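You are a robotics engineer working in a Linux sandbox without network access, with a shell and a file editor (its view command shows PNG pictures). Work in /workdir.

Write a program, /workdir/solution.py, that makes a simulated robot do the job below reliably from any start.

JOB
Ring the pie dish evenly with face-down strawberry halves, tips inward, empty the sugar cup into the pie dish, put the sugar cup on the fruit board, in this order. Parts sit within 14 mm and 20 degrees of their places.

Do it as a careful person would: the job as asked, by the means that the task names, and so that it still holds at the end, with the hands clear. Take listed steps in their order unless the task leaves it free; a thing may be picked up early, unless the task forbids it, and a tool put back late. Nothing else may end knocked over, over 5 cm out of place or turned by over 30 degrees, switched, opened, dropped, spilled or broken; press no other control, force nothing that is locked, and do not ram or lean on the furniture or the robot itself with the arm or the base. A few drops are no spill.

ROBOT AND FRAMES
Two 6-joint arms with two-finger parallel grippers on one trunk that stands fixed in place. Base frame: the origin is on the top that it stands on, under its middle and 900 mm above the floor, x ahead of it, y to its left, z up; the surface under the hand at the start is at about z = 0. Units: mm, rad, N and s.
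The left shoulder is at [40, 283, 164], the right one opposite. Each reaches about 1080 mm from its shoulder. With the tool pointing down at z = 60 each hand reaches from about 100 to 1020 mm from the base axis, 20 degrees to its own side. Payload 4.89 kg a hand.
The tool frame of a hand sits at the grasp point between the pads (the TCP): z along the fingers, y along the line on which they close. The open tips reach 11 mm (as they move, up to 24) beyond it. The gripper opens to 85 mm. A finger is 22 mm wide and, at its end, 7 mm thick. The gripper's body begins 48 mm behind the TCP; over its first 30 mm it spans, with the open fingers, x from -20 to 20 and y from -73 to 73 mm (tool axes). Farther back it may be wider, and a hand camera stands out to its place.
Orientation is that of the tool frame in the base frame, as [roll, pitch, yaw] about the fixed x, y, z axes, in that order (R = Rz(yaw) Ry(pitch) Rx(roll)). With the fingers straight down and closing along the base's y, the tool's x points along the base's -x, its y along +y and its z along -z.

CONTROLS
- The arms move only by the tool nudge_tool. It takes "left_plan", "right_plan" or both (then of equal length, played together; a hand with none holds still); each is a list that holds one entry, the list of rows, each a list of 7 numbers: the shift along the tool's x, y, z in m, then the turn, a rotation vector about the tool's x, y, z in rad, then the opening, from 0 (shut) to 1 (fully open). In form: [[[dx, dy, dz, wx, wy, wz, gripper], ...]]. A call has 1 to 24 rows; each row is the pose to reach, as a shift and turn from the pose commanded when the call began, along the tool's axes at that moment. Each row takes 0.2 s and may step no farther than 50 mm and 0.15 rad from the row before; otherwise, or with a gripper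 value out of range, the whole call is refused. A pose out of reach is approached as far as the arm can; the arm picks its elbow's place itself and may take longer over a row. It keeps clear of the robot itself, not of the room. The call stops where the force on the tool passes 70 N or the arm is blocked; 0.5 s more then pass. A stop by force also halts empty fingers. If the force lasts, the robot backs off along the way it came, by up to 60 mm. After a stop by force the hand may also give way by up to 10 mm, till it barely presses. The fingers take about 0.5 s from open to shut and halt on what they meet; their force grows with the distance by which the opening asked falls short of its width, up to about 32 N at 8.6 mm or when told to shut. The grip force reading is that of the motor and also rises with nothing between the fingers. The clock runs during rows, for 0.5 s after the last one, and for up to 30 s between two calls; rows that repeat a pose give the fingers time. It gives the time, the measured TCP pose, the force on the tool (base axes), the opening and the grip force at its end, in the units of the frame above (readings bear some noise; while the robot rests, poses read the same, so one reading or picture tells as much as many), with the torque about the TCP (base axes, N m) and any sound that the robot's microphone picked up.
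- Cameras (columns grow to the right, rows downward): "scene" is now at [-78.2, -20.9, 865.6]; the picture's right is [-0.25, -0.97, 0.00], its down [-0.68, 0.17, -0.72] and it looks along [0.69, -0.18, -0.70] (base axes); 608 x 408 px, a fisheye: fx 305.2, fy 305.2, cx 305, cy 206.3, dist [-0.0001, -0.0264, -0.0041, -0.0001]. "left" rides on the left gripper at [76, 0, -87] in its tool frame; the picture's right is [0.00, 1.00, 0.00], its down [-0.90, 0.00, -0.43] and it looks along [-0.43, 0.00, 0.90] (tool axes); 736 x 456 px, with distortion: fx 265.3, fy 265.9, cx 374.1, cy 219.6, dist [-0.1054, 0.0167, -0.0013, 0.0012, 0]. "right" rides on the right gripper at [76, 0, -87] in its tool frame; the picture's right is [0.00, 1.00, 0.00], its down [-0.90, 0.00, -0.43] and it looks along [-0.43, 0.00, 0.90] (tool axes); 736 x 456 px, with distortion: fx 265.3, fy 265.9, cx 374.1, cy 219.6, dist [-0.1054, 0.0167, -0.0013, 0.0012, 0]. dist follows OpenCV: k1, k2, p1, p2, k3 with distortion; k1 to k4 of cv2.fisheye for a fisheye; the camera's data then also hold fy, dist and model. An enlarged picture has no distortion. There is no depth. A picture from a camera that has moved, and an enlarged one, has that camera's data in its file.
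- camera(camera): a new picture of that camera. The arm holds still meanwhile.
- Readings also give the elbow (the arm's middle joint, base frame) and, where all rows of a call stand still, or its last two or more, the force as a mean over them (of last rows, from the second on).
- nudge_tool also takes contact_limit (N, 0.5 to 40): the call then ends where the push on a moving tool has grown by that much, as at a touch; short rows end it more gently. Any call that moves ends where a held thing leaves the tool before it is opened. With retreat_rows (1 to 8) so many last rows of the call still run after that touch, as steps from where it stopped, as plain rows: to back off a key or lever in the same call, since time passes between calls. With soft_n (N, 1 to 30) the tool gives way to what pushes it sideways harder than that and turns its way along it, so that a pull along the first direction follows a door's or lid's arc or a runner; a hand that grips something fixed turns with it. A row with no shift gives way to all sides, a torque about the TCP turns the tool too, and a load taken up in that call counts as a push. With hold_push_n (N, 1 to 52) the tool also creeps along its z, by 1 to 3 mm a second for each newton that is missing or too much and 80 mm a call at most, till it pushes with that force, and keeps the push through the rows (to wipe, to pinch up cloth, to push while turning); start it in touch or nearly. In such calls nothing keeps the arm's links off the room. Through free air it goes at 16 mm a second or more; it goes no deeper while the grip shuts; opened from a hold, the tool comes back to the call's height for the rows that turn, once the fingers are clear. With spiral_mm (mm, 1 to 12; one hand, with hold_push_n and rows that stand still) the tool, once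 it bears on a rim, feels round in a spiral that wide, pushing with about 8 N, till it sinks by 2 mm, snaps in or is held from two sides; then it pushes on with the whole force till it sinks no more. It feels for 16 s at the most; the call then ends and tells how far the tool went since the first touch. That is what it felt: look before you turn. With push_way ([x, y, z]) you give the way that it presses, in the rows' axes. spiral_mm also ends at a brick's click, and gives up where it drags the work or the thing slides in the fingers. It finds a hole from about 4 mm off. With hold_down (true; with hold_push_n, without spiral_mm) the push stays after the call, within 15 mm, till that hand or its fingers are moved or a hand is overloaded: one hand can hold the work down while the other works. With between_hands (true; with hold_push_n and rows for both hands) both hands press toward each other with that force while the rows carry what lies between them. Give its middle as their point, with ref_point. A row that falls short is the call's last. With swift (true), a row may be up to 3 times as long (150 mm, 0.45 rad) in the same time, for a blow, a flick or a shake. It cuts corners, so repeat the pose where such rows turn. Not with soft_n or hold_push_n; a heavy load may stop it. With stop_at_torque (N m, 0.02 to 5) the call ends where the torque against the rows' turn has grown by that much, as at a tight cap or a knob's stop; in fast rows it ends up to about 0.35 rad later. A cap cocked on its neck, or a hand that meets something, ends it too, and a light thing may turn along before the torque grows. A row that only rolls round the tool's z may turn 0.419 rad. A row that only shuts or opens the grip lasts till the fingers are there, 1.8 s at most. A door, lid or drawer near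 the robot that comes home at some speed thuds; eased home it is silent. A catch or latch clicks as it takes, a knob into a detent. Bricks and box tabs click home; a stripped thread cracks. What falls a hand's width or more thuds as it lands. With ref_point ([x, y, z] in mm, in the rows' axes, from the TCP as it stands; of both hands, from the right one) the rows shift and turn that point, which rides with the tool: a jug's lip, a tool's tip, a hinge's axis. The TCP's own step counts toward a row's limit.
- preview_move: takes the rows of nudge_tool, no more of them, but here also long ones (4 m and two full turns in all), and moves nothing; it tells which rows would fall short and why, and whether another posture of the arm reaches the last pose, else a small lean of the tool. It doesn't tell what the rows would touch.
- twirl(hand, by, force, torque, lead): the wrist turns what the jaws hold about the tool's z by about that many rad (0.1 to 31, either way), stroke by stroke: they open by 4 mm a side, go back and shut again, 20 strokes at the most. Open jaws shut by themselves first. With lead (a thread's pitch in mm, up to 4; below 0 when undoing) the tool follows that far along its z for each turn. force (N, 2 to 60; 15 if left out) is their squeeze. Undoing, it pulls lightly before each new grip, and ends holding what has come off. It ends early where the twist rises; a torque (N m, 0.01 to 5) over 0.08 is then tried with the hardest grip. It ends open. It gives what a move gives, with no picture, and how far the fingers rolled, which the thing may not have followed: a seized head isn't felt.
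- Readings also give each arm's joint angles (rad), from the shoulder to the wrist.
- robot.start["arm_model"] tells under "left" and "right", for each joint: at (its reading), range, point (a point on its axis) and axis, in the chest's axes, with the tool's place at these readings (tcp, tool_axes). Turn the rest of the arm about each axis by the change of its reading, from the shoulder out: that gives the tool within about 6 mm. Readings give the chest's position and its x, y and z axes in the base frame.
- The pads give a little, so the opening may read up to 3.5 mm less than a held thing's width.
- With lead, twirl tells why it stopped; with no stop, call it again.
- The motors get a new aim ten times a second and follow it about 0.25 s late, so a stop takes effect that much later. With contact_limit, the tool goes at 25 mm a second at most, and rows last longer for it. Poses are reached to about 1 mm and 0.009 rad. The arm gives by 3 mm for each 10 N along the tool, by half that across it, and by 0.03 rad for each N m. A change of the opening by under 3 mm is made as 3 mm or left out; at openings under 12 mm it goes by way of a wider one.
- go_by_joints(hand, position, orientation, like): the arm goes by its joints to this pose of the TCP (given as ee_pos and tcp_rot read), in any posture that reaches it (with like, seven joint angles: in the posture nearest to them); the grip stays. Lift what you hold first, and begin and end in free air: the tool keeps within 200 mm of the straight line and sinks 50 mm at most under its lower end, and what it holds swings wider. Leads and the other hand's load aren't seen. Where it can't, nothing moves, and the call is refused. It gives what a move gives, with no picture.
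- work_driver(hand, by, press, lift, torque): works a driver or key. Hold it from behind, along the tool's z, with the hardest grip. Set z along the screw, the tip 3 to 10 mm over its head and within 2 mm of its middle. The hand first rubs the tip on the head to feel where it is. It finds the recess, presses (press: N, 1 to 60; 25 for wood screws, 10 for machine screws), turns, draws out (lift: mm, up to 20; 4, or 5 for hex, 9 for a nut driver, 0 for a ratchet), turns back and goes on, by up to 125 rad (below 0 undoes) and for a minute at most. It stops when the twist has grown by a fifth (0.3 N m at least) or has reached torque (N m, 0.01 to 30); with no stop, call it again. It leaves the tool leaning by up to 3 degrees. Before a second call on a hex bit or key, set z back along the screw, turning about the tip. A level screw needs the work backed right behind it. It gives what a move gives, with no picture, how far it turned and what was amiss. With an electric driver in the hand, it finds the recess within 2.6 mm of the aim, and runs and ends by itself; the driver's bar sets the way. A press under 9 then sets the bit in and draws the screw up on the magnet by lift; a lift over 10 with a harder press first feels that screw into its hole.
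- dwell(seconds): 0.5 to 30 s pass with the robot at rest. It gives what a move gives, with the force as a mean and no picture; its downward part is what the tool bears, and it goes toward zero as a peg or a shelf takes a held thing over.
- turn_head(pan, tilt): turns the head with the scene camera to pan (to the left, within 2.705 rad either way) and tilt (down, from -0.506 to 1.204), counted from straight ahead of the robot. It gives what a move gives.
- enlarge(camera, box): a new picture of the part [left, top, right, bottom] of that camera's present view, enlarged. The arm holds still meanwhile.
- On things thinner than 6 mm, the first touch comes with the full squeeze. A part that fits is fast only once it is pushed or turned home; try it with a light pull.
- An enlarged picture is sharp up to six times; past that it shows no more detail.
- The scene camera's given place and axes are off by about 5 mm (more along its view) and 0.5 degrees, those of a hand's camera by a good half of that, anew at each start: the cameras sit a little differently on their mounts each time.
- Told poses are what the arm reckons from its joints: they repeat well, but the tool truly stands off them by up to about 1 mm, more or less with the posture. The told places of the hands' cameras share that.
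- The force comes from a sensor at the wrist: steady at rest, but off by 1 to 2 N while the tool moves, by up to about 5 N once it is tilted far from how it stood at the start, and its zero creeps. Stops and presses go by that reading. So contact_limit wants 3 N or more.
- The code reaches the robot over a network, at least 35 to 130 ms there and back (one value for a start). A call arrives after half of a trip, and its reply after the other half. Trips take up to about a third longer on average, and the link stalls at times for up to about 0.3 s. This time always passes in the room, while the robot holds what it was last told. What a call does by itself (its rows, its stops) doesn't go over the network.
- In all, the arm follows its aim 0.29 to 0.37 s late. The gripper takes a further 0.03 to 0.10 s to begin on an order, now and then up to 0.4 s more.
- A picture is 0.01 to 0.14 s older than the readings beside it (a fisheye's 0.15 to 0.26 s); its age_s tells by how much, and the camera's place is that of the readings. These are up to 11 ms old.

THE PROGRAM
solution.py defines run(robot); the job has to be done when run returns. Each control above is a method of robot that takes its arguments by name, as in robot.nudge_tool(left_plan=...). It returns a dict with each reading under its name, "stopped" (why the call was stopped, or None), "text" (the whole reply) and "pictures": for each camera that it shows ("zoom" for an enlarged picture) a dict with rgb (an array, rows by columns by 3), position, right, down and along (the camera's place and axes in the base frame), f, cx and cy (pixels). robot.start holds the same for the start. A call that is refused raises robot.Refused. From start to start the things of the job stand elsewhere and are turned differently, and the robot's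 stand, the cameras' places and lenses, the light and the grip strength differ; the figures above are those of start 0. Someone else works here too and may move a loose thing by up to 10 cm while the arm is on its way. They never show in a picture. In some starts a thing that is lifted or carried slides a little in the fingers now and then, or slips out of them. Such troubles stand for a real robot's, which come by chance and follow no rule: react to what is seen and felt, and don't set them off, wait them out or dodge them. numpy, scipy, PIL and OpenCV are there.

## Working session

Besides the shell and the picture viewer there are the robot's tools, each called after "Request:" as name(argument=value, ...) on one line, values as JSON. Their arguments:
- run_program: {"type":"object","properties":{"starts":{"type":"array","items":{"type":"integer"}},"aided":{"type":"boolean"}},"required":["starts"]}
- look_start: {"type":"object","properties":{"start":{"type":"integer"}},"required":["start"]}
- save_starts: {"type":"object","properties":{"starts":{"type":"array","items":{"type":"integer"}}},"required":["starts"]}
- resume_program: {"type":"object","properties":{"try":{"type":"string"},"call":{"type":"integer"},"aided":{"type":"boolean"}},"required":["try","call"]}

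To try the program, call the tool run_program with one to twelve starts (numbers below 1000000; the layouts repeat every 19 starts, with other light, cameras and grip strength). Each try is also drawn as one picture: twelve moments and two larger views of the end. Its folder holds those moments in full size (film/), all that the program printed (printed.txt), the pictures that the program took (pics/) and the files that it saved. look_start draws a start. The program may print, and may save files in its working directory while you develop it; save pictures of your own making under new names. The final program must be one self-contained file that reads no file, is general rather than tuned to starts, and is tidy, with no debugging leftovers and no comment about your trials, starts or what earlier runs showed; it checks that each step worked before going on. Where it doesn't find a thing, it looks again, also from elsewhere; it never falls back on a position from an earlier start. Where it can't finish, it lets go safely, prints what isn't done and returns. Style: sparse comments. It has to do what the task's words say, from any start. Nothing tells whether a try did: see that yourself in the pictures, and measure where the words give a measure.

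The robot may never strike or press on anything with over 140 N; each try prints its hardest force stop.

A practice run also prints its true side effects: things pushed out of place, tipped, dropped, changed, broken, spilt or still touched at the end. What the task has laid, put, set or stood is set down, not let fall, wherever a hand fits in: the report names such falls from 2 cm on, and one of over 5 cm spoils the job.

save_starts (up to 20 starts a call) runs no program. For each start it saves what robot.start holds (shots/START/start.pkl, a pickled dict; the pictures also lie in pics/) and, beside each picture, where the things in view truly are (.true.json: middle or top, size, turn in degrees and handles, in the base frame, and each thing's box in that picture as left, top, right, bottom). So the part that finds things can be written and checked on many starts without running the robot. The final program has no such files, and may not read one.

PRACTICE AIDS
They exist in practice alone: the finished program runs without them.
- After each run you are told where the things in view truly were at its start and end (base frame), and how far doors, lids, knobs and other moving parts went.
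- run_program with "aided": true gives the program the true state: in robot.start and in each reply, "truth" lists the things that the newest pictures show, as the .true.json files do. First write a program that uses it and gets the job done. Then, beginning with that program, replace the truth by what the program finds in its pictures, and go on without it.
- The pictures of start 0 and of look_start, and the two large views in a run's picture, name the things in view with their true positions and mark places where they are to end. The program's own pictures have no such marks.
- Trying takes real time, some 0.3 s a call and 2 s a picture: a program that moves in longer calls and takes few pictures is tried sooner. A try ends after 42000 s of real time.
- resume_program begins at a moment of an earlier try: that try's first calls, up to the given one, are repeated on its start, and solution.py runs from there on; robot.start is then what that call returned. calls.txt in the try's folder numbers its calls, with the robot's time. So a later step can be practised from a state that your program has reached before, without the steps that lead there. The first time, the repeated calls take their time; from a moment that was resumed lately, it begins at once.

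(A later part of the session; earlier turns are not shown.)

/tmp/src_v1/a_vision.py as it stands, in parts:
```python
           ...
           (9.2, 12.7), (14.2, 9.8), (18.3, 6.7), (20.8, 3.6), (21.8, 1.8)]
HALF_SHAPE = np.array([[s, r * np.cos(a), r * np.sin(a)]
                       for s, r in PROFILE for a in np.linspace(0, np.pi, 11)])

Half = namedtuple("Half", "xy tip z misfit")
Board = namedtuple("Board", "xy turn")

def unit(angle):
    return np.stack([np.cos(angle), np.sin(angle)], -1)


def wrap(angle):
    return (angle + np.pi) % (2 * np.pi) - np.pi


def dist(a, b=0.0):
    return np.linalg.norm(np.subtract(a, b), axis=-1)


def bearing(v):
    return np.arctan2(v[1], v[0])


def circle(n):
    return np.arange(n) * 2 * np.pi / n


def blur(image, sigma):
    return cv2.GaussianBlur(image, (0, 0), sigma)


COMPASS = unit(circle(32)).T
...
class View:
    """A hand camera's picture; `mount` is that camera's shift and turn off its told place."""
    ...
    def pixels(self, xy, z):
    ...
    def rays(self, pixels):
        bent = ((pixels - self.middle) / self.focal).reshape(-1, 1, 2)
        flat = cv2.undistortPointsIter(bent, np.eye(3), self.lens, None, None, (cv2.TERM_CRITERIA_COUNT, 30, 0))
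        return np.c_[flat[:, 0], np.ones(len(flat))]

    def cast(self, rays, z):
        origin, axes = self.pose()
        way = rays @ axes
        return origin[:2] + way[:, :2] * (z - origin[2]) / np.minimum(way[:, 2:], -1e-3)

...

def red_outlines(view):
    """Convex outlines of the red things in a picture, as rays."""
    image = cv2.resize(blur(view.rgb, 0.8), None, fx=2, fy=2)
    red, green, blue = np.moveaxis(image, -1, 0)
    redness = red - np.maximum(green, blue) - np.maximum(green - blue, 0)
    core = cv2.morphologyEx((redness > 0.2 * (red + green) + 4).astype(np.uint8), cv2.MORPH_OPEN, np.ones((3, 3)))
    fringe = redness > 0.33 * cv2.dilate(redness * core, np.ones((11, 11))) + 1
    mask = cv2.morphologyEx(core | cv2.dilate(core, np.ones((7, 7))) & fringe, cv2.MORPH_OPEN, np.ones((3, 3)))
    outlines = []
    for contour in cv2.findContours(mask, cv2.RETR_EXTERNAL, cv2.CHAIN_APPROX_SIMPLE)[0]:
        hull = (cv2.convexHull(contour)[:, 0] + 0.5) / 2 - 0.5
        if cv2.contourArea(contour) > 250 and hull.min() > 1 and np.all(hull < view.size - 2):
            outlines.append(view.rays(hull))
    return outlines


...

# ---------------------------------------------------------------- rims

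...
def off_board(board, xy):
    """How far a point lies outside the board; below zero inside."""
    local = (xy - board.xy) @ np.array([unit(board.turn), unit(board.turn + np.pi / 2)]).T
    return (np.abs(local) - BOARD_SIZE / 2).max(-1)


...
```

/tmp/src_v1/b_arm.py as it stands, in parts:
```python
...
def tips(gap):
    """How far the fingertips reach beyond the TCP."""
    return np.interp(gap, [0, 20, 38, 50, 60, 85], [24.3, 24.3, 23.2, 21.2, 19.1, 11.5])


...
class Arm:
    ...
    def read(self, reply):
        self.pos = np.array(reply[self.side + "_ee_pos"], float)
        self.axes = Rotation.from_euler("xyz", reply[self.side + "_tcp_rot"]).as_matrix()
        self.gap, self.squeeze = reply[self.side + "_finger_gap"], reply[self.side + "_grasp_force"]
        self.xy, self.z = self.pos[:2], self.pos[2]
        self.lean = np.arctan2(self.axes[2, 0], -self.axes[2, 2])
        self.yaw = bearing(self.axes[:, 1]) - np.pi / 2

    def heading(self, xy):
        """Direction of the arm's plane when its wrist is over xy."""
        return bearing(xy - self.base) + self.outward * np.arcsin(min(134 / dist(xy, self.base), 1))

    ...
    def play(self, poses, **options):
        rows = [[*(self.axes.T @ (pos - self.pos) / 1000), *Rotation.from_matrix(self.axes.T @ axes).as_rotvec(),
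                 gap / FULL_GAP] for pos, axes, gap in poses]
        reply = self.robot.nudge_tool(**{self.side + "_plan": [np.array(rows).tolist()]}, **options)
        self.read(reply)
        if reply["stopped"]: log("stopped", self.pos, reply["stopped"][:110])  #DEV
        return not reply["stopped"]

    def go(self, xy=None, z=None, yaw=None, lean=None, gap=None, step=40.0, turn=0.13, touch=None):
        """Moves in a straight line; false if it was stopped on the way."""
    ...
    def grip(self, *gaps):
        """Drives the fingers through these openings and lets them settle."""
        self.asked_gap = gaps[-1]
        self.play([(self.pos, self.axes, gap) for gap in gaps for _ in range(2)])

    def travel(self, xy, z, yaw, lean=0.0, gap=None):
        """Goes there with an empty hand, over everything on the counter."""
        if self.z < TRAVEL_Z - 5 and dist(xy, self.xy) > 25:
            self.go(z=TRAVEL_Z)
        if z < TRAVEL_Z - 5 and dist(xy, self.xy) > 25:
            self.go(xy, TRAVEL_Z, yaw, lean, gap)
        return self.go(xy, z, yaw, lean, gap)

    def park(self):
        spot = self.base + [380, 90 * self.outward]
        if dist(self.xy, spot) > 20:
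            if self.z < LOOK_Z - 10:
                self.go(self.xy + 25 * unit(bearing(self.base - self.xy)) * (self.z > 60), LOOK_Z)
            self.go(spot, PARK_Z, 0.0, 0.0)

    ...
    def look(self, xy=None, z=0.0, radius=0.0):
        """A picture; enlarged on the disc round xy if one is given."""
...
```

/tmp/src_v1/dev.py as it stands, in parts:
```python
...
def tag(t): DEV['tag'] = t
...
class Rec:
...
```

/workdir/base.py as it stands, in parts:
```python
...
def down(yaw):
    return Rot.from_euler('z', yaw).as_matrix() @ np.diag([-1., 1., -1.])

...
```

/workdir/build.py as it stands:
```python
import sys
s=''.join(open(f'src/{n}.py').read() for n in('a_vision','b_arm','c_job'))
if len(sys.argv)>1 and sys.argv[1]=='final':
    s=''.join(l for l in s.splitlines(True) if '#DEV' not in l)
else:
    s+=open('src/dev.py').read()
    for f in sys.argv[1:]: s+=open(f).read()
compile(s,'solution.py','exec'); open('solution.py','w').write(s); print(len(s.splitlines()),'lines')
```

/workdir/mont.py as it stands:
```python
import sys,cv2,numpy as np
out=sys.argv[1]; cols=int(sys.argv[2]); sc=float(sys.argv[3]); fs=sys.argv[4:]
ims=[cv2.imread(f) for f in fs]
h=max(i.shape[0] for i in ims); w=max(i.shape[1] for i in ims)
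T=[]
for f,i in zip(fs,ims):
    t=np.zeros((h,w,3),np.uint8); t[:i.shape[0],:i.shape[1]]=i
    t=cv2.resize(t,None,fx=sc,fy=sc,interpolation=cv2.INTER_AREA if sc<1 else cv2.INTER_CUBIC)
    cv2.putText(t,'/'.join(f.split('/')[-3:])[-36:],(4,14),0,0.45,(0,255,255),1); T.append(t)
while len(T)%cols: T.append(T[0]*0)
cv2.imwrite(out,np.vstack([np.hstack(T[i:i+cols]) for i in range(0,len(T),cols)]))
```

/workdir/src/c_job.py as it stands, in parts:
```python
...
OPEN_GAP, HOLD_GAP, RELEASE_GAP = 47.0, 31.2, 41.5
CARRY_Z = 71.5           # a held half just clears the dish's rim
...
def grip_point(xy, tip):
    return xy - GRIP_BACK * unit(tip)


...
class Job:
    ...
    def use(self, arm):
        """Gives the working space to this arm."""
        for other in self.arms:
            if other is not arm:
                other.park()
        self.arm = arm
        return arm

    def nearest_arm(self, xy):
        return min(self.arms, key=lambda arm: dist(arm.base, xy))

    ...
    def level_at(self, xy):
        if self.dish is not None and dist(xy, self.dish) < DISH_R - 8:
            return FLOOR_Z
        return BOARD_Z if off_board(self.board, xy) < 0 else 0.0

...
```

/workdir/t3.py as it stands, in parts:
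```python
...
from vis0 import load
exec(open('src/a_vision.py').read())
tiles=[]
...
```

View /tmp/m.png

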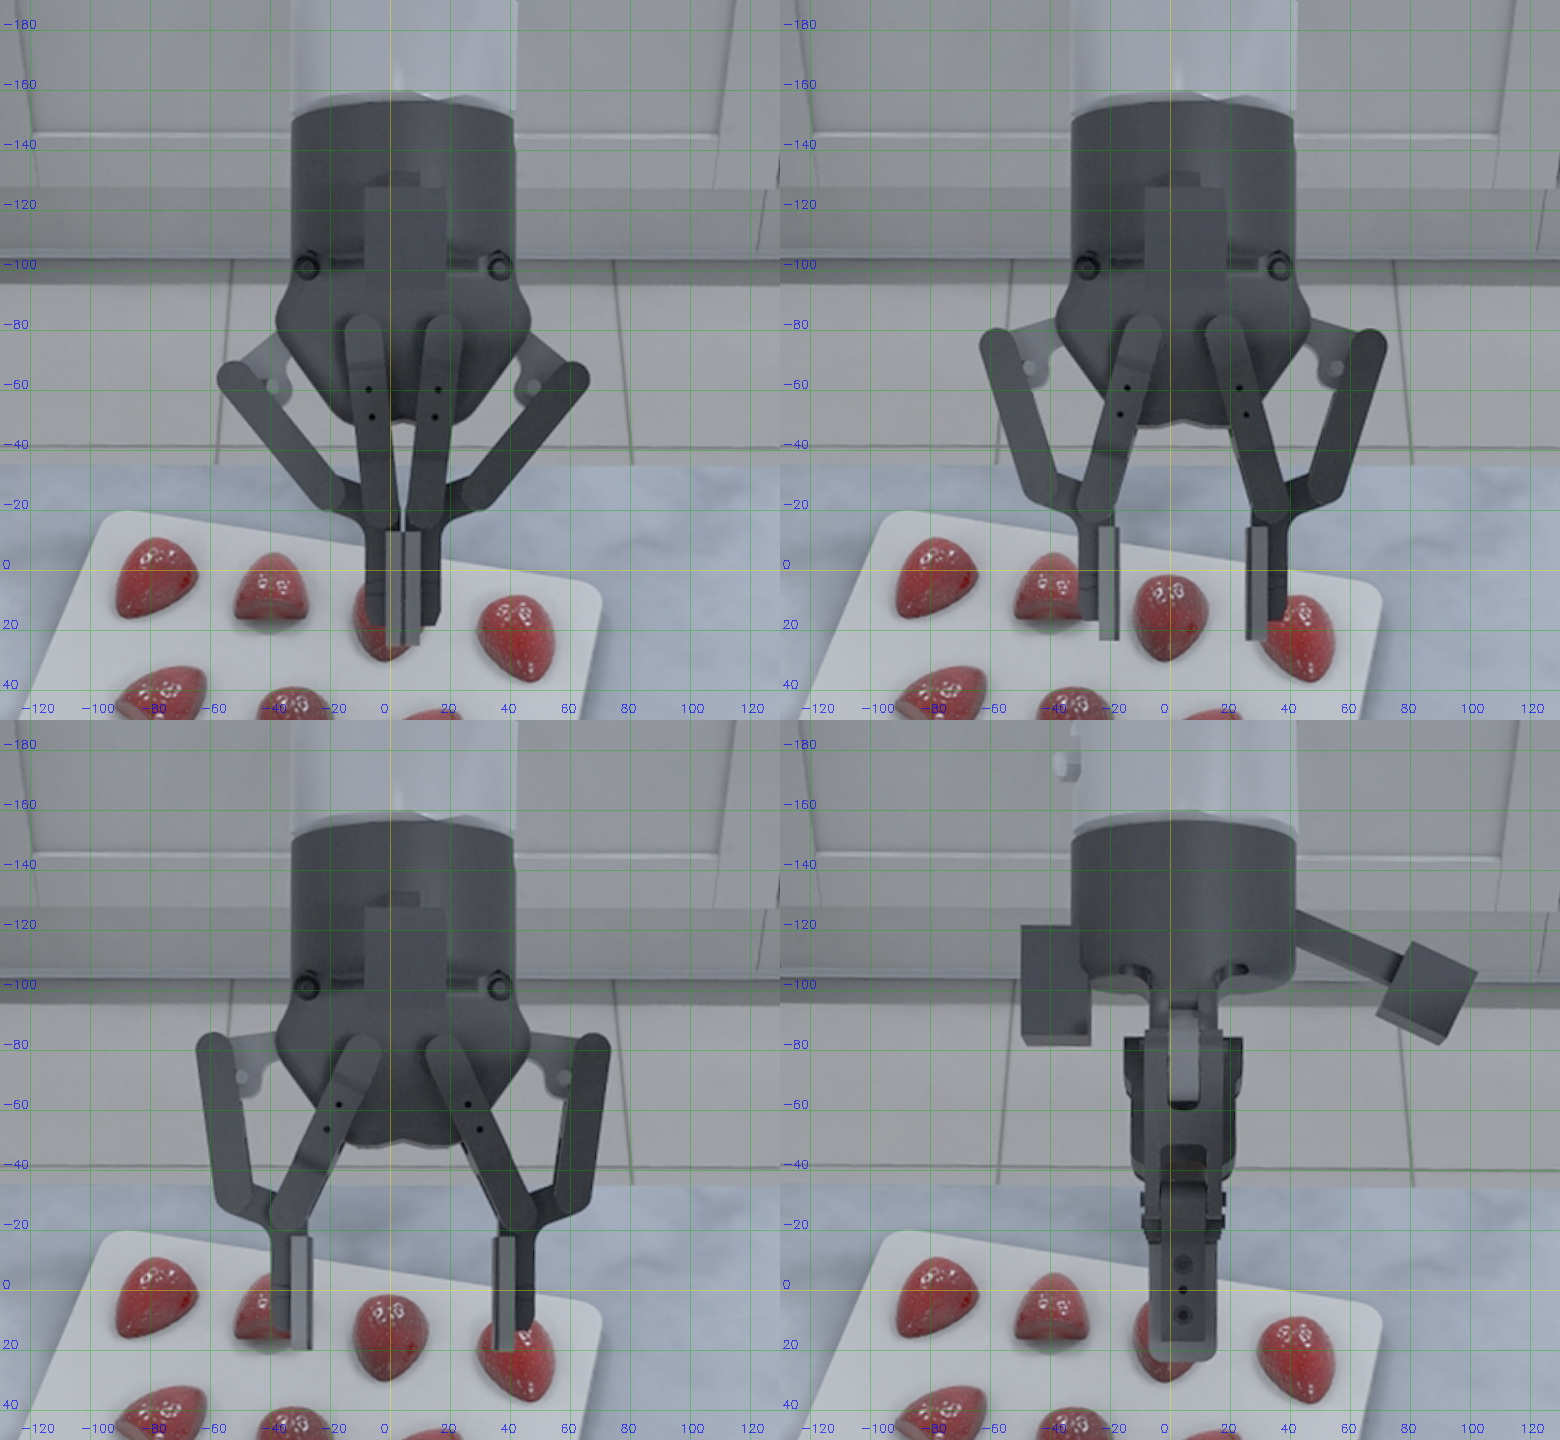

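```bash
cd /workdir && cat > exp12.py <<'E'

def run(robot):
    robot = Rec(robot)
    job = Job(robot)
    T = robot.start['truth']
    D = [t for t in T if t['name'] == 'pie dish'][0]; B = [t for t in T if t['name'] == 'fruit board'][0]
    job.dish = np.array(D['centre'][:2]); job.board = Board(np.array(B['centre'][:2]), np.radians(B['yaw']))
    arm = job.use(job.nearest_arm(job.board.xy))
    rng = np.random.default_rng(int(abs(job.dish[0] * 7 + job.dish[1])))
    out = open('exp.txt', 'w')
    H = sorted([t for t in T if t['name'] == 'strawberry half'], key=lambda t: dist(t['centre'][:2], job.dish))
    def see(near):
        tag('see'); arm.go(z=90); arm.look()
        return min([t for t in robot.truth if t['name'] == 'strawberry half'], key=lambda t: dist(t['centre'][:2], near))
    def put(t, to):
        p = np.array(t['centre'][:2]); tip = np.radians(t['yaw'] + 90); g = grip_point(p, tip)
        yaw = min((tip, tip + np.pi), key=lambda y: abs(wrap(y - arm.heading(p))))
        arm.travel(g, CARRY_Z, yaw, gap=OPEN_GAP); arm.go(g, 12 + tips(34) + 1.5, yaw, 0.0, step=12); arm.grip(HOLD_GAP)
        arm.go(z=CARRY_Z, step=15); arm.go(to + g - p, CARRY_Z, yaw, 0.0); arm.go(z=job.level_at(to) + tips(34) + 2, step=10); arm.grip(44)
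        return see(to)
    side = job.dish + [-60, 150]
    side = min([job.dish + 165 * unit(a) for a in np.radians([50, 70, 110, 130])], key=lambda p: -off_board(job.board, p) + 5 * max(p[0] - 730, 0))
    for where, t, home in (('dish', H[0], job.dish), ('counter', H[1], side), ('board', H[2], np.array(H[2]['centre'][:2]))):
        t = put(t, home)
        for n in range(8):
            gap, mode = [(0, 'hold'), (14, 'hold'), (0, 'pos'), (14, 'pos')][n % 4]
            p = np.array(t['centre'][:2]); tip = np.radians(t['yaw'] + 90); top = p - 8 * unit(tip)
            a = rng.uniform(0, 7) if dist(p, home) < 8 else bearing(home - p)
            yaw = min((a + np.pi / 2, a - np.pi / 2), key=lambda y: abs(wrap(y - arm.heading(p))))
            ground = t['foot_top_z'][0] + 18 + tips(gap)
            arm.travel(top, ground + 12, yaw, gap=gap)
            arm.go(top, ground - 8, yaw, 0.0, step=1.0, touch=3)
            z0, f0 = arm.z - ground, robot.last[arm.side + '_contact_force'][2]
            L = 20
            if mode == 'hold':
                arm.play([(arm.pos + np.r_[unit(a) * L * k / 6, 0], arm.axes, gap) for k in range(1, 7)], hold_push_n=2)
            else:
                arm.play([(arm.pos + np.r_[unit(a) * L * k / 6, -0.5], arm.axes, gap) for k in range(0, 7)])
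            z1, f1 = arm.z - ground, robot.last[arm.side + '_contact_force']
            t2 = see(p + L * unit(a) / 2)
            m = np.array(t2['centre'][:2]) - p
            print(where, gap, mode, 'z %.1f %.1f' % (z0, z1), 'f', f0, f1, 'moved %.0f side %.0f' % (m @ unit(a), m @ unit(a + np.pi / 2)), 'turn', round(np.degrees(wrap(np.radians(t2['yaw'] - t['yaw'])))), 'dir', round(np.degrees(wrap(a - tip))), 'tilt', t2['tilt'], [t['centre'][:2] for t in robot.truth if t['name'] == 'pie dish'] if where == 'dish' else '', file=out, flush=True)
            t = t2
    arm.park()
E
python3 build.py exp12.py
```

```text
1075 lines
```

Request:
run_program(starts=[2,5], aided=true)

```text
start 2: the program ran to its end; ended at 276 s after 155 calls; force stops 0; side effects: none; picture: runs/023_start2/film.png
truly, at the start (base frame, mm): pie dish middle [670.0, -65.0, 20.0], turned 147.0 degrees; strawberry half middle [624.0, 346.0, 21.0], turned -70.0 degrees; strawberry half middle [613.0, 285.0, 21.0], turned 81.0 degrees; strawberry half middle [630.0, 224.0, 21.0], turned -94.0 degrees; strawberry half middle [632.0, 157.0, 21.0], turned -113.0 degrees; strawberry half middle [692.0, 319.0, 21.0], turned 121.0 degrees; strawberry half middle [708.0, 255.0, 21.0], turned -102.0 degrees; strawberry half middle [698.0, 193.0, 21.0], turned 119.0 degrees; sugar cup middle [629.0, -306.0, 17.0], turned 166.0 degrees; fruit board middle [661.0, 255.0, 6.0], turned -87.0 degrees; strawberry slice middle [385.0, -48.0, 70.0], turned -155.0 degrees; strawberry slice middle [383.0, -73.0, 54.0], turned -47.0 degrees; strawberry slice middle [394.0, -34.0, 60.0], turned 86.0 degrees; strawberry slice middle [372.0, -55.0, 60.0], turned 126.0 degrees; strawberry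 slice middle [366.0, -78.0, 55.0], turned -32.0 degrees; strawberry slice middle [393.0, -56.0, 48.0], turned -38.0 degrees
truly, at the end (base frame, mm): pie dish middle [670.0, -65.0, 20.0], turned 147.0 degrees; strawberry half middle [624.0, 346.0, 21.0], turned -70.0 degrees; strawberry half middle [613.0, 285.0, 21.0], turned 81.0 degrees; strawberry half middle [644.0, 238.0, 21.0], turned -96.0 degrees; strawberry half middle [670.0, -64.0, 14.0], turned -109.0 degrees; strawberry half middle [692.0, 319.0, 21.0], turned 121.0 degrees; strawberry half middle [708.0, 255.0, 21.0], turned -102.0 degrees; strawberry half middle [541.0, 66.0, 9.0], turned 119.0 degrees; sugar cup middle [629.0, -306.0, 17.0], turned 166.0 degrees; fruit board middle [661.0, 255.0, 6.0], turned -87.0 degrees; scraps tub lid middle [649.0, 650.0, 135.0], turned to -0.0 degrees (shut 0.0, open 108.0); sugar dish middle [435.0, -435.0, 23.0], turned -90.0 degrees; strawberry middle [442.0, 403.0, 14.0], turned -71.0 degrees; kitchen scale tare button middle [564.0, -565.0, 19.0], slid to -0.0 (shut 0.0, open 2.0); strawberry middle [390.0, 395.0, 14.0], turned -74.0 degrees; strawberry clamshell middle [395.0, 371.0, 19.0], turned -81.0 degrees
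truly, parts that move: kitchen scale tare button slides from 0 (shut) to 2 (open) mm: -0 at the start, -0 to -0 on the way, -0 at the end; clamshell lid turns from 0 (shut) to 180 (open) degrees: 180 at the start, 180 to 180 on the way, 180 at the end; scraps tub lid turns from 0 (shut) to 108 (open) degrees: -0 at the start, -0 to -0 on the way, -0 at the end

start 5: the program ran to its end; ended at 259 s after 155 calls; force stops 0; side effects: none; picture: runs/023_start5/film.png
truly, at the start (base frame, mm): pie dish middle [634.0, -135.0, 20.0], turned -57.0 degrees; strawberry half middle [678.0, 95.0, 21.0], turned 114.0 degrees; strawberry half middle [685.0, 156.0, 21.0], turned -96.0 degrees; strawberry half middle [664.0, 216.0, 21.0], turned 90.0 degrees; strawberry half middle [658.0, 282.0, 21.0], turned 71.0 degrees; strawberry half middle [608.0, 117.0, 21.0], turned -56.0 degrees; strawberry half middle [588.0, 180.0, 21.0], turned 81.0 degrees; strawberry half middle [594.0, 243.0, 21.0], turned -57.0 degrees; sugar cup middle [551.0, -323.0, 17.0], turned 100.0 degrees; fruit board middle [635.0, 183.0, 6.0], turned 96.0 degrees; strawberry top middle [434.0, 281.0, 13.0], turned -98.0 degrees; strawberry top middle [409.0, 281.0, 21.0], turned -116.0 degrees; strawberry top middle [423.0, 337.0, 10.0], turned -101.0 degrees; strawberry top middle [396.0, 309.0, 10.0], turned -96.0 degrees; sugar dish middle [385.0, -385.0, 23.0], turned -90.0 degrees; strawberry top middle [371.0, 279.0, 11.0], turned -111.0 degrees
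truly, at the end (base frame, mm): pie dish middle [634.0, -135.0, 20.0], turned -57.0 degrees; strawberry half middle [635.0, -136.0, 14.0], turned 114.0 degrees; strawberry half middle [682.0, 158.0, 21.0], turned -96.0 degrees; strawberry half middle [664.0, 216.0, 21.0], turned 90.0 degrees; strawberry half middle [658.0, 282.0, 21.0], turned 71.0 degrees; strawberry half middle [530.0, -11.0, 9.0], turned -54.0 degrees; strawberry half middle [588.0, 180.0, 21.0], turned 81.0 degrees; strawberry half middle [594.0, 243.0, 21.0], turned -57.0 degrees; sugar cup middle [551.0, -323.0, 17.0], turned 100.0 degrees; fruit board middle [635.0, 183.0, 6.0], turned 96.0 degrees; scraps tub lid middle [599.0, 700.0, 135.0], turned to -0.0 degrees (shut 0.0, open 108.0); kitchen scale tare button middle [514.0, -515.0, 19.0], slid to -0.0 (shut 0.0, open 2.0); strawberry middle [392.0, 453.0, 14.0], turned -71.0 degrees; strawberry middle [398.0, 406.0, 15.0], turned 76.0 degrees; strawberry middle [340.0, 445.0, 14.0], turned -74.0 degrees; strawberry clamshell middle [345.0, 421.0, 19.0], turned -81.0 degrees
truly, parts that move: kitchen scale tare button slides from 0 (shut) to 2 (open) mm: -0 at the start, -0 to -0 on the way, -0 at the end; scraps tub lid turns from 0 (shut) to 108 (open) degrees: -0 at the start, -0 to -0 on the way, -0 at the end
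```

```bash
cd /workdir && cat runs/023_*/exp.txt
```

```text
dish 0 hold z -1.9 -2.2 f 1.0 [-0.8, -1.3, 2.0] moved 18 side 1 turn 1 dir 83 tilt 0 [[670.0, -65.0]]
dish 14 hold z -3.8 -3.2 f 1.1 [0.3, -0.9, 1.1] moved 17 side 0 turn 1 dir -96 tilt 0 [[670.0, -65.0]]
dish 0 pos z -1.9 -2.1 f 0.9 [1.5, -1.1, 2.8] moved 19 side -1 turn 0 dir 155 tilt 0 [[670.0, -65.0]]
dish 14 pos z -2.6 -2.6 f 1.0 [-0.7, 0.2, 2.8] moved 18 side -0 turn 1 dir -26 tilt 0 [[670.0, -65.0]]
dish 0 hold z -1.9 -1.9 f 1.6 [-0.7, -0.6, 1.3] moved 18 side -0 turn 0 dir 48 tilt 0 [[670.0, -65.0]]
dish 14 hold z -3.1 -3.2 f 1.0 [0.5, -0.8, 2.0] moved 15 side 0 turn 0 dir -129 tilt 0 [[670.0, -65.0]]
dish 0 pos z -1.9 -2.2 f 1.8 [0.1, -1.7, 2.6] moved 19 side 1 turn 0 dir 136 tilt 0 [[670.0, -65.0]]
dish 14 pos z -2.9 -2.9 f 1.2 [-0.3, 0.0, 2.7] moved 18 side 0 turn 1 dir -49 tilt 0 [[670.0, -65.0]]
counter 0 hold z -1.5 -3.4 f 0.3 [-0.8, -0.8, 0.5] moved 3 side 0 turn 0 dir 166 tilt 0 
counter 14 hold z -2.7 -2.8 f 1.2 [-1.3, -1.9, 3.2] moved 13 side -1 turn 0 dir 180 tilt 0 
counter 0 pos z -1.8 -1.6 f 1.0 [-0.3, -0.6, 1.2] moved 19 side -1 turn 0 dir -2 tilt 0 
counter 14 pos z -3.1 -2.2 f 0.4 [1.1, 0.5, 3.2] moved 16 side 0 turn -1 dir 42 tilt 0 
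counter 0 hold z -1.9 -1.7 f 4.7 [-1.5, -0.6, 0.5] moved 16 side -1 turn 0 dir -142 tilt 0 
counter 14 hold z -2.8 -2.0 f 1.1 [-0.5, -1.2, 1.1] moved 12 side -0 turn 0 dir 149 tilt 0 
counter 0 pos z -2.1 -1.9 f 0.5 [1.3, -0.4, 1.5] moved 19 side -0 turn 0 dir -39 tilt 0 
counter 14 pos z -2.8 -2.2 f 0.1 [1.7, -0.2, 3.6] moved 16 side -0 turn 1 dir -37 tilt 0 
board 0 hold z -1.7 -1.9 f 0.9 [0.9, -0.6, 2.2] moved 16 side -0 turn 0 dir -128 tilt 0 
board 14 hold z -2.9 -1.9 f 1.2 [-0.8, -0.4, 2.8] moved 17 side 1 turn -1 dir 51 tilt 0 
board 0 pos z -1.7 -1.8 f 1.4 [-0.2, -0.6, 0.3] moved 19 side -0 turn 0 dir 11 tilt 0 
board 14 pos z -2.7 -2.4 f 1.6 [0.3, -0.5, 1.7] moved 12 side 0 turn 0 dir -166 tilt 0 
board 0 hold z -1.5 -4.7 f 0.9 [0.0, -0.9, -0.6] moved 1 side 0 turn 0 dir -50 tilt 0 
board 14 hold z -2.4 -3.1 f 0.2 [0.1, 0.1, 2.5] moved 16 side 0 turn 0 dir -175 tilt 0 
board 0 pos z -1.7 -1.9 f 1.4 [-0.1, -0.1, 0.4] moved 13 side 1 turn 0 dir 5 tilt 0 
board 14 pos z -3.0 -2.6 f 0.2 [0.0, -1.4, 2.4] moved 16 side -1 turn -1 dir 64 tilt 0 
dish 0 hold z -0.5 -0.8 f 3.6 [-0.7, -0.4, 1.0] moved 16 side 1 turn 0 dir -131 tilt 0 [[634.0, -135.0]]
dish 14 hold z -1.8 -1.5 f 0.9 [-0.1, 1.5, 2.8] moved 18 side 0 turn 0 dir 49 tilt 0 [[634.0, -135.0]]
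dish 0 pos z -0.8 -0.5 f 0.7 [-0.7, 0.2, 0.4] moved 11 side 1 turn 0 dir -173 tilt 0 [[634.0, -135.0]]
dish 14 pos z -1.4 -0.8 f 1.2 [0.1, 0.9, 2.3] moved 17 side 1 turn 1 dir 5 tilt 0 [[634.0, -135.0]]
dish 0 hold z -0.5 -1.1 f 1.0 [-0.8, -0.5, 2.8] moved 18 side -0 turn 0 dir -158 tilt 0 [[634.0, -135.0]]
dish 14 hold z -1.3 -1.0 f 0.9 [0.3, 0.7, 1.5] moved 17 side 1 turn -1 dir 27 tilt 0 [[634.0, -135.0]]
dish 0 pos z -0.6 -0.5 f 1.3 [-0.3, -0.1, 0.2] moved 18 side 1 turn 0 dir -99 tilt 0 [[634.0, -135.0]]
dish 14 pos z -2.5 -2.0 f 1.3 [-0.2, 0.9, 2.3] moved 16 side 0 turn 0 dir 100 tilt 0 [[634.0, -135.0]]
counter 0 hold z -0.5 -2.6 f 0.3 [-0.6, 0.2, 0.5] moved 0 side 0 turn 0 dir -4 tilt 0 
counter 14 hold z -2.0 -1.9 f 0.6 [-1.0, 0.5, 2.6] moved 17 side 1 turn 1 dir -69 tilt 0 
counter 0 pos z -0.7 -1.0 f 0.1 [0.6, -0.4, 2.1] moved 14 side 0 turn 0 dir 111 tilt 0 
counter 14 pos z -1.9 -0.7 f 0.9 [-1.2, -0.4, 2.5] moved 15 side -1 turn 1 dir -10 tilt 0 
counter 0 hold z -0.7 -0.7 f 0.7 [-1.6, 1.3, 4.0] moved 16 side 1 turn 0 dir 160 tilt 0 
counter 14 hold z -2.2 -2.0 f 1.2 [0.6, -0.7, 2.4] moved 14 side -1 turn -1 dir 101 tilt 0 
counter 0 pos z -0.7 -0.9 f 0.2 [-0.4, 0.3, -0.2] moved 1 side 0 turn 0 dir -82 tilt 0 
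counter 14 pos z -2.1 -1.5 f 0.9 [-0.4, 1.0, 2.9] moved 15 side -0 turn 1 dir -82 tilt 0 
board 0 hold z -1.0 -0.8 f 0.9 [0.0, -0.3, 2.4] moved 16 side -0 turn 0 dir 45 tilt 0 
board 14 hold z -1.8 -1.8 f 1.1 [-0.2, 1.1, 2.2] moved 16 side -0 turn 0 dir -139 tilt 0 
board 0 pos z -0.7 -1.3 f -0.1 [0.0, 0.5, 0.0] moved 1 side 0 turn 0 dir -14 tilt 0 
board 14 pos z -1.7 -1.5 f 1.0 [-0.6, 0.1, 2.8] moved 18 side 1 turn 0 dir 3 tilt 0 
board 0 hold z -0.7 -1.0 f 1.0 [0.6, 0.1, 2.0] moved 14 side 0 turn 0 dir -174 tilt 0 
board 14 hold z -1.7 -1.8 f 0.5 [0.8, 0.5, 2.2] moved 14 side 0 turn 0 dir 156 tilt 0 
board 0 pos z -0.5 -0.8 f 0.4 [0.1, 0.5, 0.5] moved 18 side 0 turn 0 dir -39 tilt 0 
board 14 pos z -1.5 -1.6 f 0.9 [0.5, -0.1, 2.4] moved 12 side 1 turn 0 dir 141 tilt 0 
```

```bash
cd /workdir && rm -rf /tmp/src_v2 && cp -r src /tmp/src_v2 && python3 - <<'E'
import re
p='src/a_vision.py'; s=open(p).read()
s=s.replace('''HALF_SHAPE = np.array([[s, r * np.cos(a), r * np.sin(a)]
                       for s, r in PROFILE for a in np.linspace(0, np.pi, 11)])

Half = namedtuple("Half", "xy tip z misfit")
''','''FACE_DOWN = np.array([[s, r * np.cos(a), r * np.sin(a)] for s, r in PROFILE for a in np.linspace(0, np.pi, 11)])
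# On its back a half rests with the tip a little down.
FACE_UP = Rotation.from_euler("y", 0.19).apply(FACE_DOWN * [1, 1, -1]) + [1.5, 0, 16.2]

Blob = namedtuple("Blob", "rays pale")
Half = namedtuple("Half", "xy tip z misfit face_up")
''')
a=s.index('def red_outlines'); b=s.index('# ---------------------------------------------------------------- rims')
s=s[:a]+'''def cut_at_necks(contour):
    """Parts the contour of things that touch into one for each."""
    points = contour[::len(contour) // 120 + 1].astype(float)
    along = np.r_[0, np.cumsum(dist(points, np.roll(points, -1, 0)))]
    arc = np.abs(along[:-1, None] - along[:-1])
    arc = np.minimum(arc, along[-1] - arc)
    neck = (dist(points[:, None], points) + 0.04 * along[-1]) / (arc + 1e-6)
    neck[arc < 60] = 1
    if neck.min() > 0.46:
        return [contour]
    i, k = np.sort(np.unravel_index(neck.argmin(), neck.shape)) * (len(contour) // 120 + 1)
    return cut_at_necks(contour[i:k + 1]) + cut_at_necks(np.r_[contour[k:], contour[:i + 1]])


def red_blobs(view):
    """The red things in a picture: each one's convex outline as rays, and how pale its middle is."""
    image = cv2.resize(blur(view.rgb, 0.8), None, fx=2, fy=2)
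    red, green, blue = np.moveaxis(image, -1, 0)
    redness = red - np.maximum(green, blue) - np.maximum(green - blue, 0)
    core = cv2.morphologyEx((redness > 0.2 * (red + green) + 4).astype(np.uint8), cv2.MORPH_OPEN, np.ones((3, 3)))
    fringe = redness > 0.33 * cv2.dilate(redness * core, np.ones((11, 11))) + 1
    mask = cv2.morphologyEx(core | cv2.dilate(core, np.ones((7, 7))) & fringe, cv2.MORPH_OPEN, np.ones((3, 3)))
    blobs = []
    for contour in cv2.findContours(mask, cv2.RETR_EXTERNAL, cv2.CHAIN_APPROX_NONE)[0]:
        for part in cut_at_necks(contour[:, 0]):
            hull = cv2.convexHull(part)[:, 0]
            if cv2.contourArea(part) > 250 and hull.min() > 2 and np.all(hull < 2 * view.size - 4):
                middle = np.round(0.35 * part + 0.65 * part.mean(0)).astype(np.int32)
                inner = cv2.fillConvexPoly(np.zeros_like(mask), cv2.convexHull(middle), 1) > 0
                blobs.append(Blob(view.rays((hull + 0.5) / 2 - 0.5), np.median(green[inner] / (red[inner] + 1))))
    return blobs


def outline_error(view, seen, xy, tip, z, shape=FACE_DOWN):
    """By how much the seen outline sticks out of a half's, in every direction."""
    origin = view.pose()[0]
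    flat = xy + shape[:, :2] @ [unit(tip), unit(tip + np.pi / 2)]
    shadow = origin[:2] + (flat - origin[:2]) * (origin[2] - z) / (origin[2] - z - shape[:, 2:])
    error = (seen @ COMPASS).max(0) - (shadow @ COMPASS).max(0)
    return error - np.clip(error.mean(), -2.0, 1.5)


def fit_half(view, blob, z):
    seen, face_up = view.cast(blob.rays, z), blob.pale > 0.36

    def error(pose):
        return outline_error(view, seen, pose[:2], pose[2], z, FACE_UP if face_up else FACE_DOWN)

    def centred(tip):
        pose = np.r_[seen.mean(0), tip]
        for _ in range(2):
            pose[:2] += 1.8 * (COMPASS * error(pose)).mean(1)
        return pose

    fit = least_squares(error, min(map(centred, circle(18)), key=lambda pose: (error(pose) ** 2).sum()))
    return Half(fit.x[:2], wrap(fit.x[2]), z, np.sqrt((fit.fun ** 2).mean()), face_up)


'''+s[b:]
open(p,'w').write(s)
E
cat > t4.py <<'E'
import sys,glob,pickle
exec(open('src/a_vision.py').read())
def load(f):
    d=pickle.load(open(f,'rb')); p=dict(d['pic']); p['rgb']=cv2.imread(f[:-3]+'png')[...,::-1]
    return View(p,np.zeros(6)),d
if __name__=='__main__':
  rows=[]; ims=[]
  for f in sorted(sum((glob.glob(g) for g in sys.argv[1:]),[])):
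    v,d=load(f); T=[t for t in d['truth'] if t['name']=='strawberry half']; im=v.rgb.astype(np.uint8)[...,::-1].copy()
    for b in red_blobs(v):
        c=v.cast(b.rays,15).mean(0)
        if not T: continue
        t=min(T,key=lambda t:dist(t['centre'][:2],c))
        if dist(t['centre'][:2],c)>45: continue
        z=max(0,t['foot_top_z'][0]+(6 if t['tilt']>150 else 0)); z=min((0,5,12),key=lambda q:abs(q-z))
        h=fit_half(v,b,z)
        tip=np.radians(t['yaw']+90)
        near=min([dist(t['centre'][:2],u['centre'][:2]) for u in T if u is not t]+[99])
        rows.append((t['tilt'],b.pale,h.misfit,dist(h.xy,t['centre'][:2]),abs(np.degrees(wrap(h.tip-tip))),near,f))
        px=v.pixels(v.cast(b.rays,z),z); cv2.polylines(im,[px.astype(np.int32)],True,(0,255,255) if h.face_up else (0,255,0),1)
        cv2.putText(im,'%.1f/%.2f'%(h.misfit,b.pale),tuple((px.mean(0)-[35,0]).astype(int)),0,0.6,(255,255,255),2)
    cv2.imwrite('/tmp/o_'+f.split('/')[-2][4:]+f.split('/')[-1][:-3]+'png',im)
  R=np.array([r[:6] for r in rows],float); np.set_printoptions(precision=2,suppress=True)
  for name,m in (('flat',R[:,0]<5),('tilt',(R[:,0]>=5)&(R[:,0]<150)),('up',R[:,0]>=150)):
    for n2,m2 in (('alone',R[:,5]>50),('close',R[:,5]<=50)):
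      k=m&m2
      if k.any(): print(name,n2,k.sum(),*[f"{n} {np.percentile(R[k,i],[0,10,50,90,100])}" for n,i in(('pale',1),('fit',2),('err',3),('ang',4))])
E
python3 t4.py 'runs/020_*/p*_drop.pkl'; python3 t4.py 'runs/018_*/p*_hover.pkl';  python3 mont.py /tmp/m.png 4 0.55 /tmp/o_start8p*_drop.png /tmp/o_start6p*_drop.png
```

```text
flat alone 48 pale [0.16 0.19 0.25 0.38 0.59] fit [ 0.18  0.2   0.32  0.73 18.31] err [ 0.35  1.02  3.32  6.53 20.73] ang [ 0.01  0.16  0.99  1.97 24.07]
flat close 32 pale [0.19 0.21 0.28 0.39 0.45] fit [0.19 0.29 0.47 1.91 3.42] err [0.08 1.14 3.17 4.86 7.4 ] ang [  0.15   0.32   1.57   5.58 134.4 ]
tilt alone 1 pale [0.2 0.2 0.2 0.2 0.2] fit [0.57 0.57 0.57 0.57 0.57] err [7.04 7.04 7.04 7.04 7.04] ang [3.21 3.21 3.21 3.21 3.21]
tilt close 17 pale [0.21 0.23 0.29 0.32 0.52] fit [0.34 0.43 0.93 3.46 8.76] err [ 0.91  1.73  6.8   9.51 16.01] ang [  0.03   0.32   3.88 100.92 155.08]
up alone 112 pale [0.19 0.57 0.68 0.71 0.72] fit [ 0.33  0.41 16.58 17.77 18.19] err [ 1.06  1.94  9.52 19.03 26.13] ang [  0.07   3.09  49.61 179.67 180.  ]
up close 85 pale [0.06 0.23 0.52 0.71 0.76] fit [ 0.54  7.13 13.22 17.58 18.32] err [ 2.09  3.62 10.17 18.19 26.25] ang [  0.48  12.12 101.44 175.16 179.92]
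flat alone 215 pale [0.08 0.11 0.49 0.58 0.84] fit [ 0.35  0.53 19.5  20.1  20.63] err [ 0.72  2.47 20.67 39.97 42.89] ang [  0.05   0.81  11.19  82.46 153.5 ]
flat close 579 pale [0.02 0.21 0.52 0.57 0.92] fit [ 0.14  0.48 19.45 19.97 20.34] err [ 1.43  3.75 18.21 40.58 45.36] ang [  0.     0.86  84.44 105.05 157.23]
```

View /tmp/m.png

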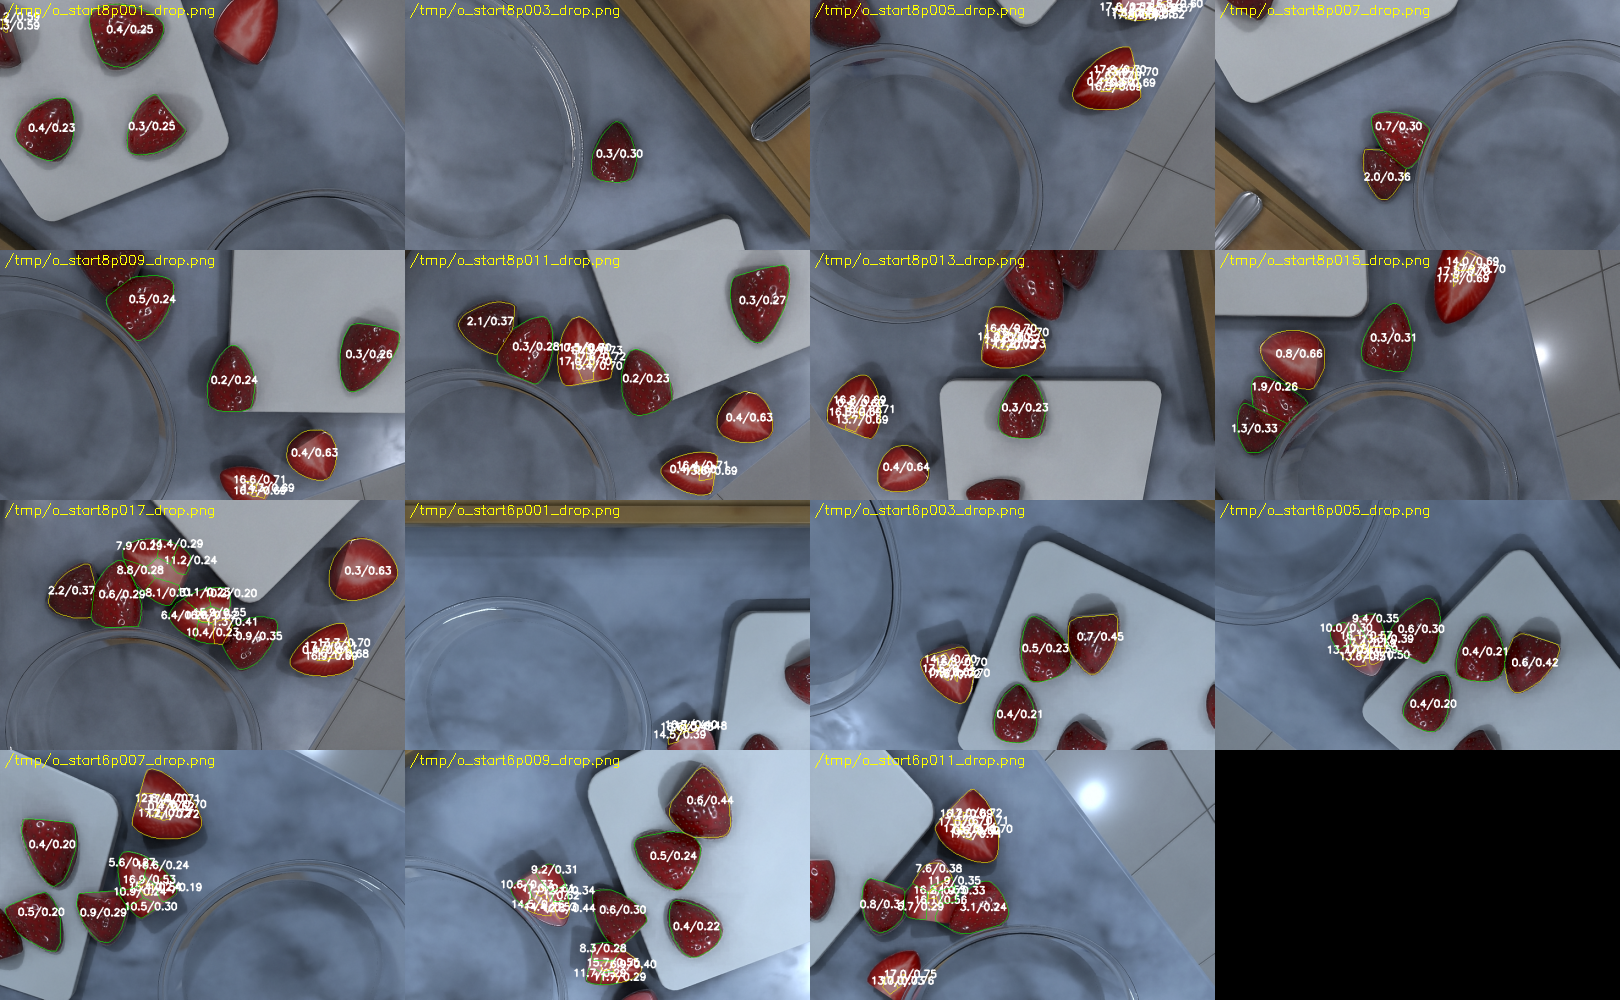

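```bash
cd /workdir && python3 - <<'E'
import cv2; print(cv2.__version__)
import numpy as np
m=np.zeros((100,100),np.uint8); m[10:90,10:90]=1; m[30:50,30:50]=0
print([cv2.contourArea(c,True) for c in cv2.findContours(m,cv2.RETR_EXTERNAL,cv2.CHAIN_APPROX_NONE)[0]])
E
sed -i 's/redness > 0.2 \* (red + green) + 4/redness > 0.1 * (red + green) + 4/' src/a_vision.py
python3 t4.py 'runs/020_*/p*_drop.pkl'; python3 t4.py 'runs/018_*/p*_hover.pkl';  python3 mont.py /tmp/m.png 4 0.55 /tmp/o_start8p*_drop.png /tmp/o_start6p*_drop.png /tmp/o_start7p024_hover.png
```

```text
4.12.0
[-6241.0]
flat alone 46 pale [0.17 0.19 0.25 0.36 0.77] fit [ 0.16  0.22  0.27  0.64 17.97] err [ 0.32  1.14  3.08  6.62 19.73] ang [ 0.06  0.11  0.71  1.53 58.62]
flat close 33 pale [0.19 0.21 0.29 0.42 0.68] fit [ 0.19  0.24  0.43  1.42 17.45] err [ 0.24  1.78  3.34  5.5  22.76] ang [  0.07   0.26   1.52 107.57 170.09]
tilt alone 1 pale [0.2 0.2 0.2 0.2 0.2] fit [0.57 0.57 0.57 0.57 0.57] err [7.07 7.07 7.07 7.07 7.07] ang [3.29 3.29 3.29 3.29 3.29]
tilt close 19 pale [0.21 0.23 0.3  0.56 0.66] fit [ 0.37  0.5   0.87 17.21 17.28] err [ 1.3   1.84  6.78 18.54 23.64] ang [  0.01   0.34   4.13  96.74 154.71]
up alone 25 pale [0.55 0.57 0.61 0.63 0.66] fit [0.35 0.38 0.44 0.73 0.85] err [0.48 1.31 2.48 4.18 6.95] ang [177.96 178.51 179.35 179.96 180.  ]
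up close 13 pale [0.57 0.59 0.63 0.68 0.73] fit [0.55 0.58 0.65 0.84 1.49] err [1.05 1.29 2.79 3.6  3.9 ] ang [176.11 177.23 178.88 179.71 179.87]
flat alone 176 pale [0.07 0.11 0.48 0.64 0.76] fit [ 0.24  0.3  19.71 20.03 20.23] err [ 0.57  2.32 15.92 41.38 44.39] ang [  0.     0.17  17.31  82.36 170.05]
flat close 674 pale [0.02 0.21 0.58 0.67 1.04] fit [ 0.15  0.54 19.56 19.95 20.32] err [ 1.57  4.49 22.53 43.58 45.26] ang [  0.     0.79  79.98 106.39 172.21]
```

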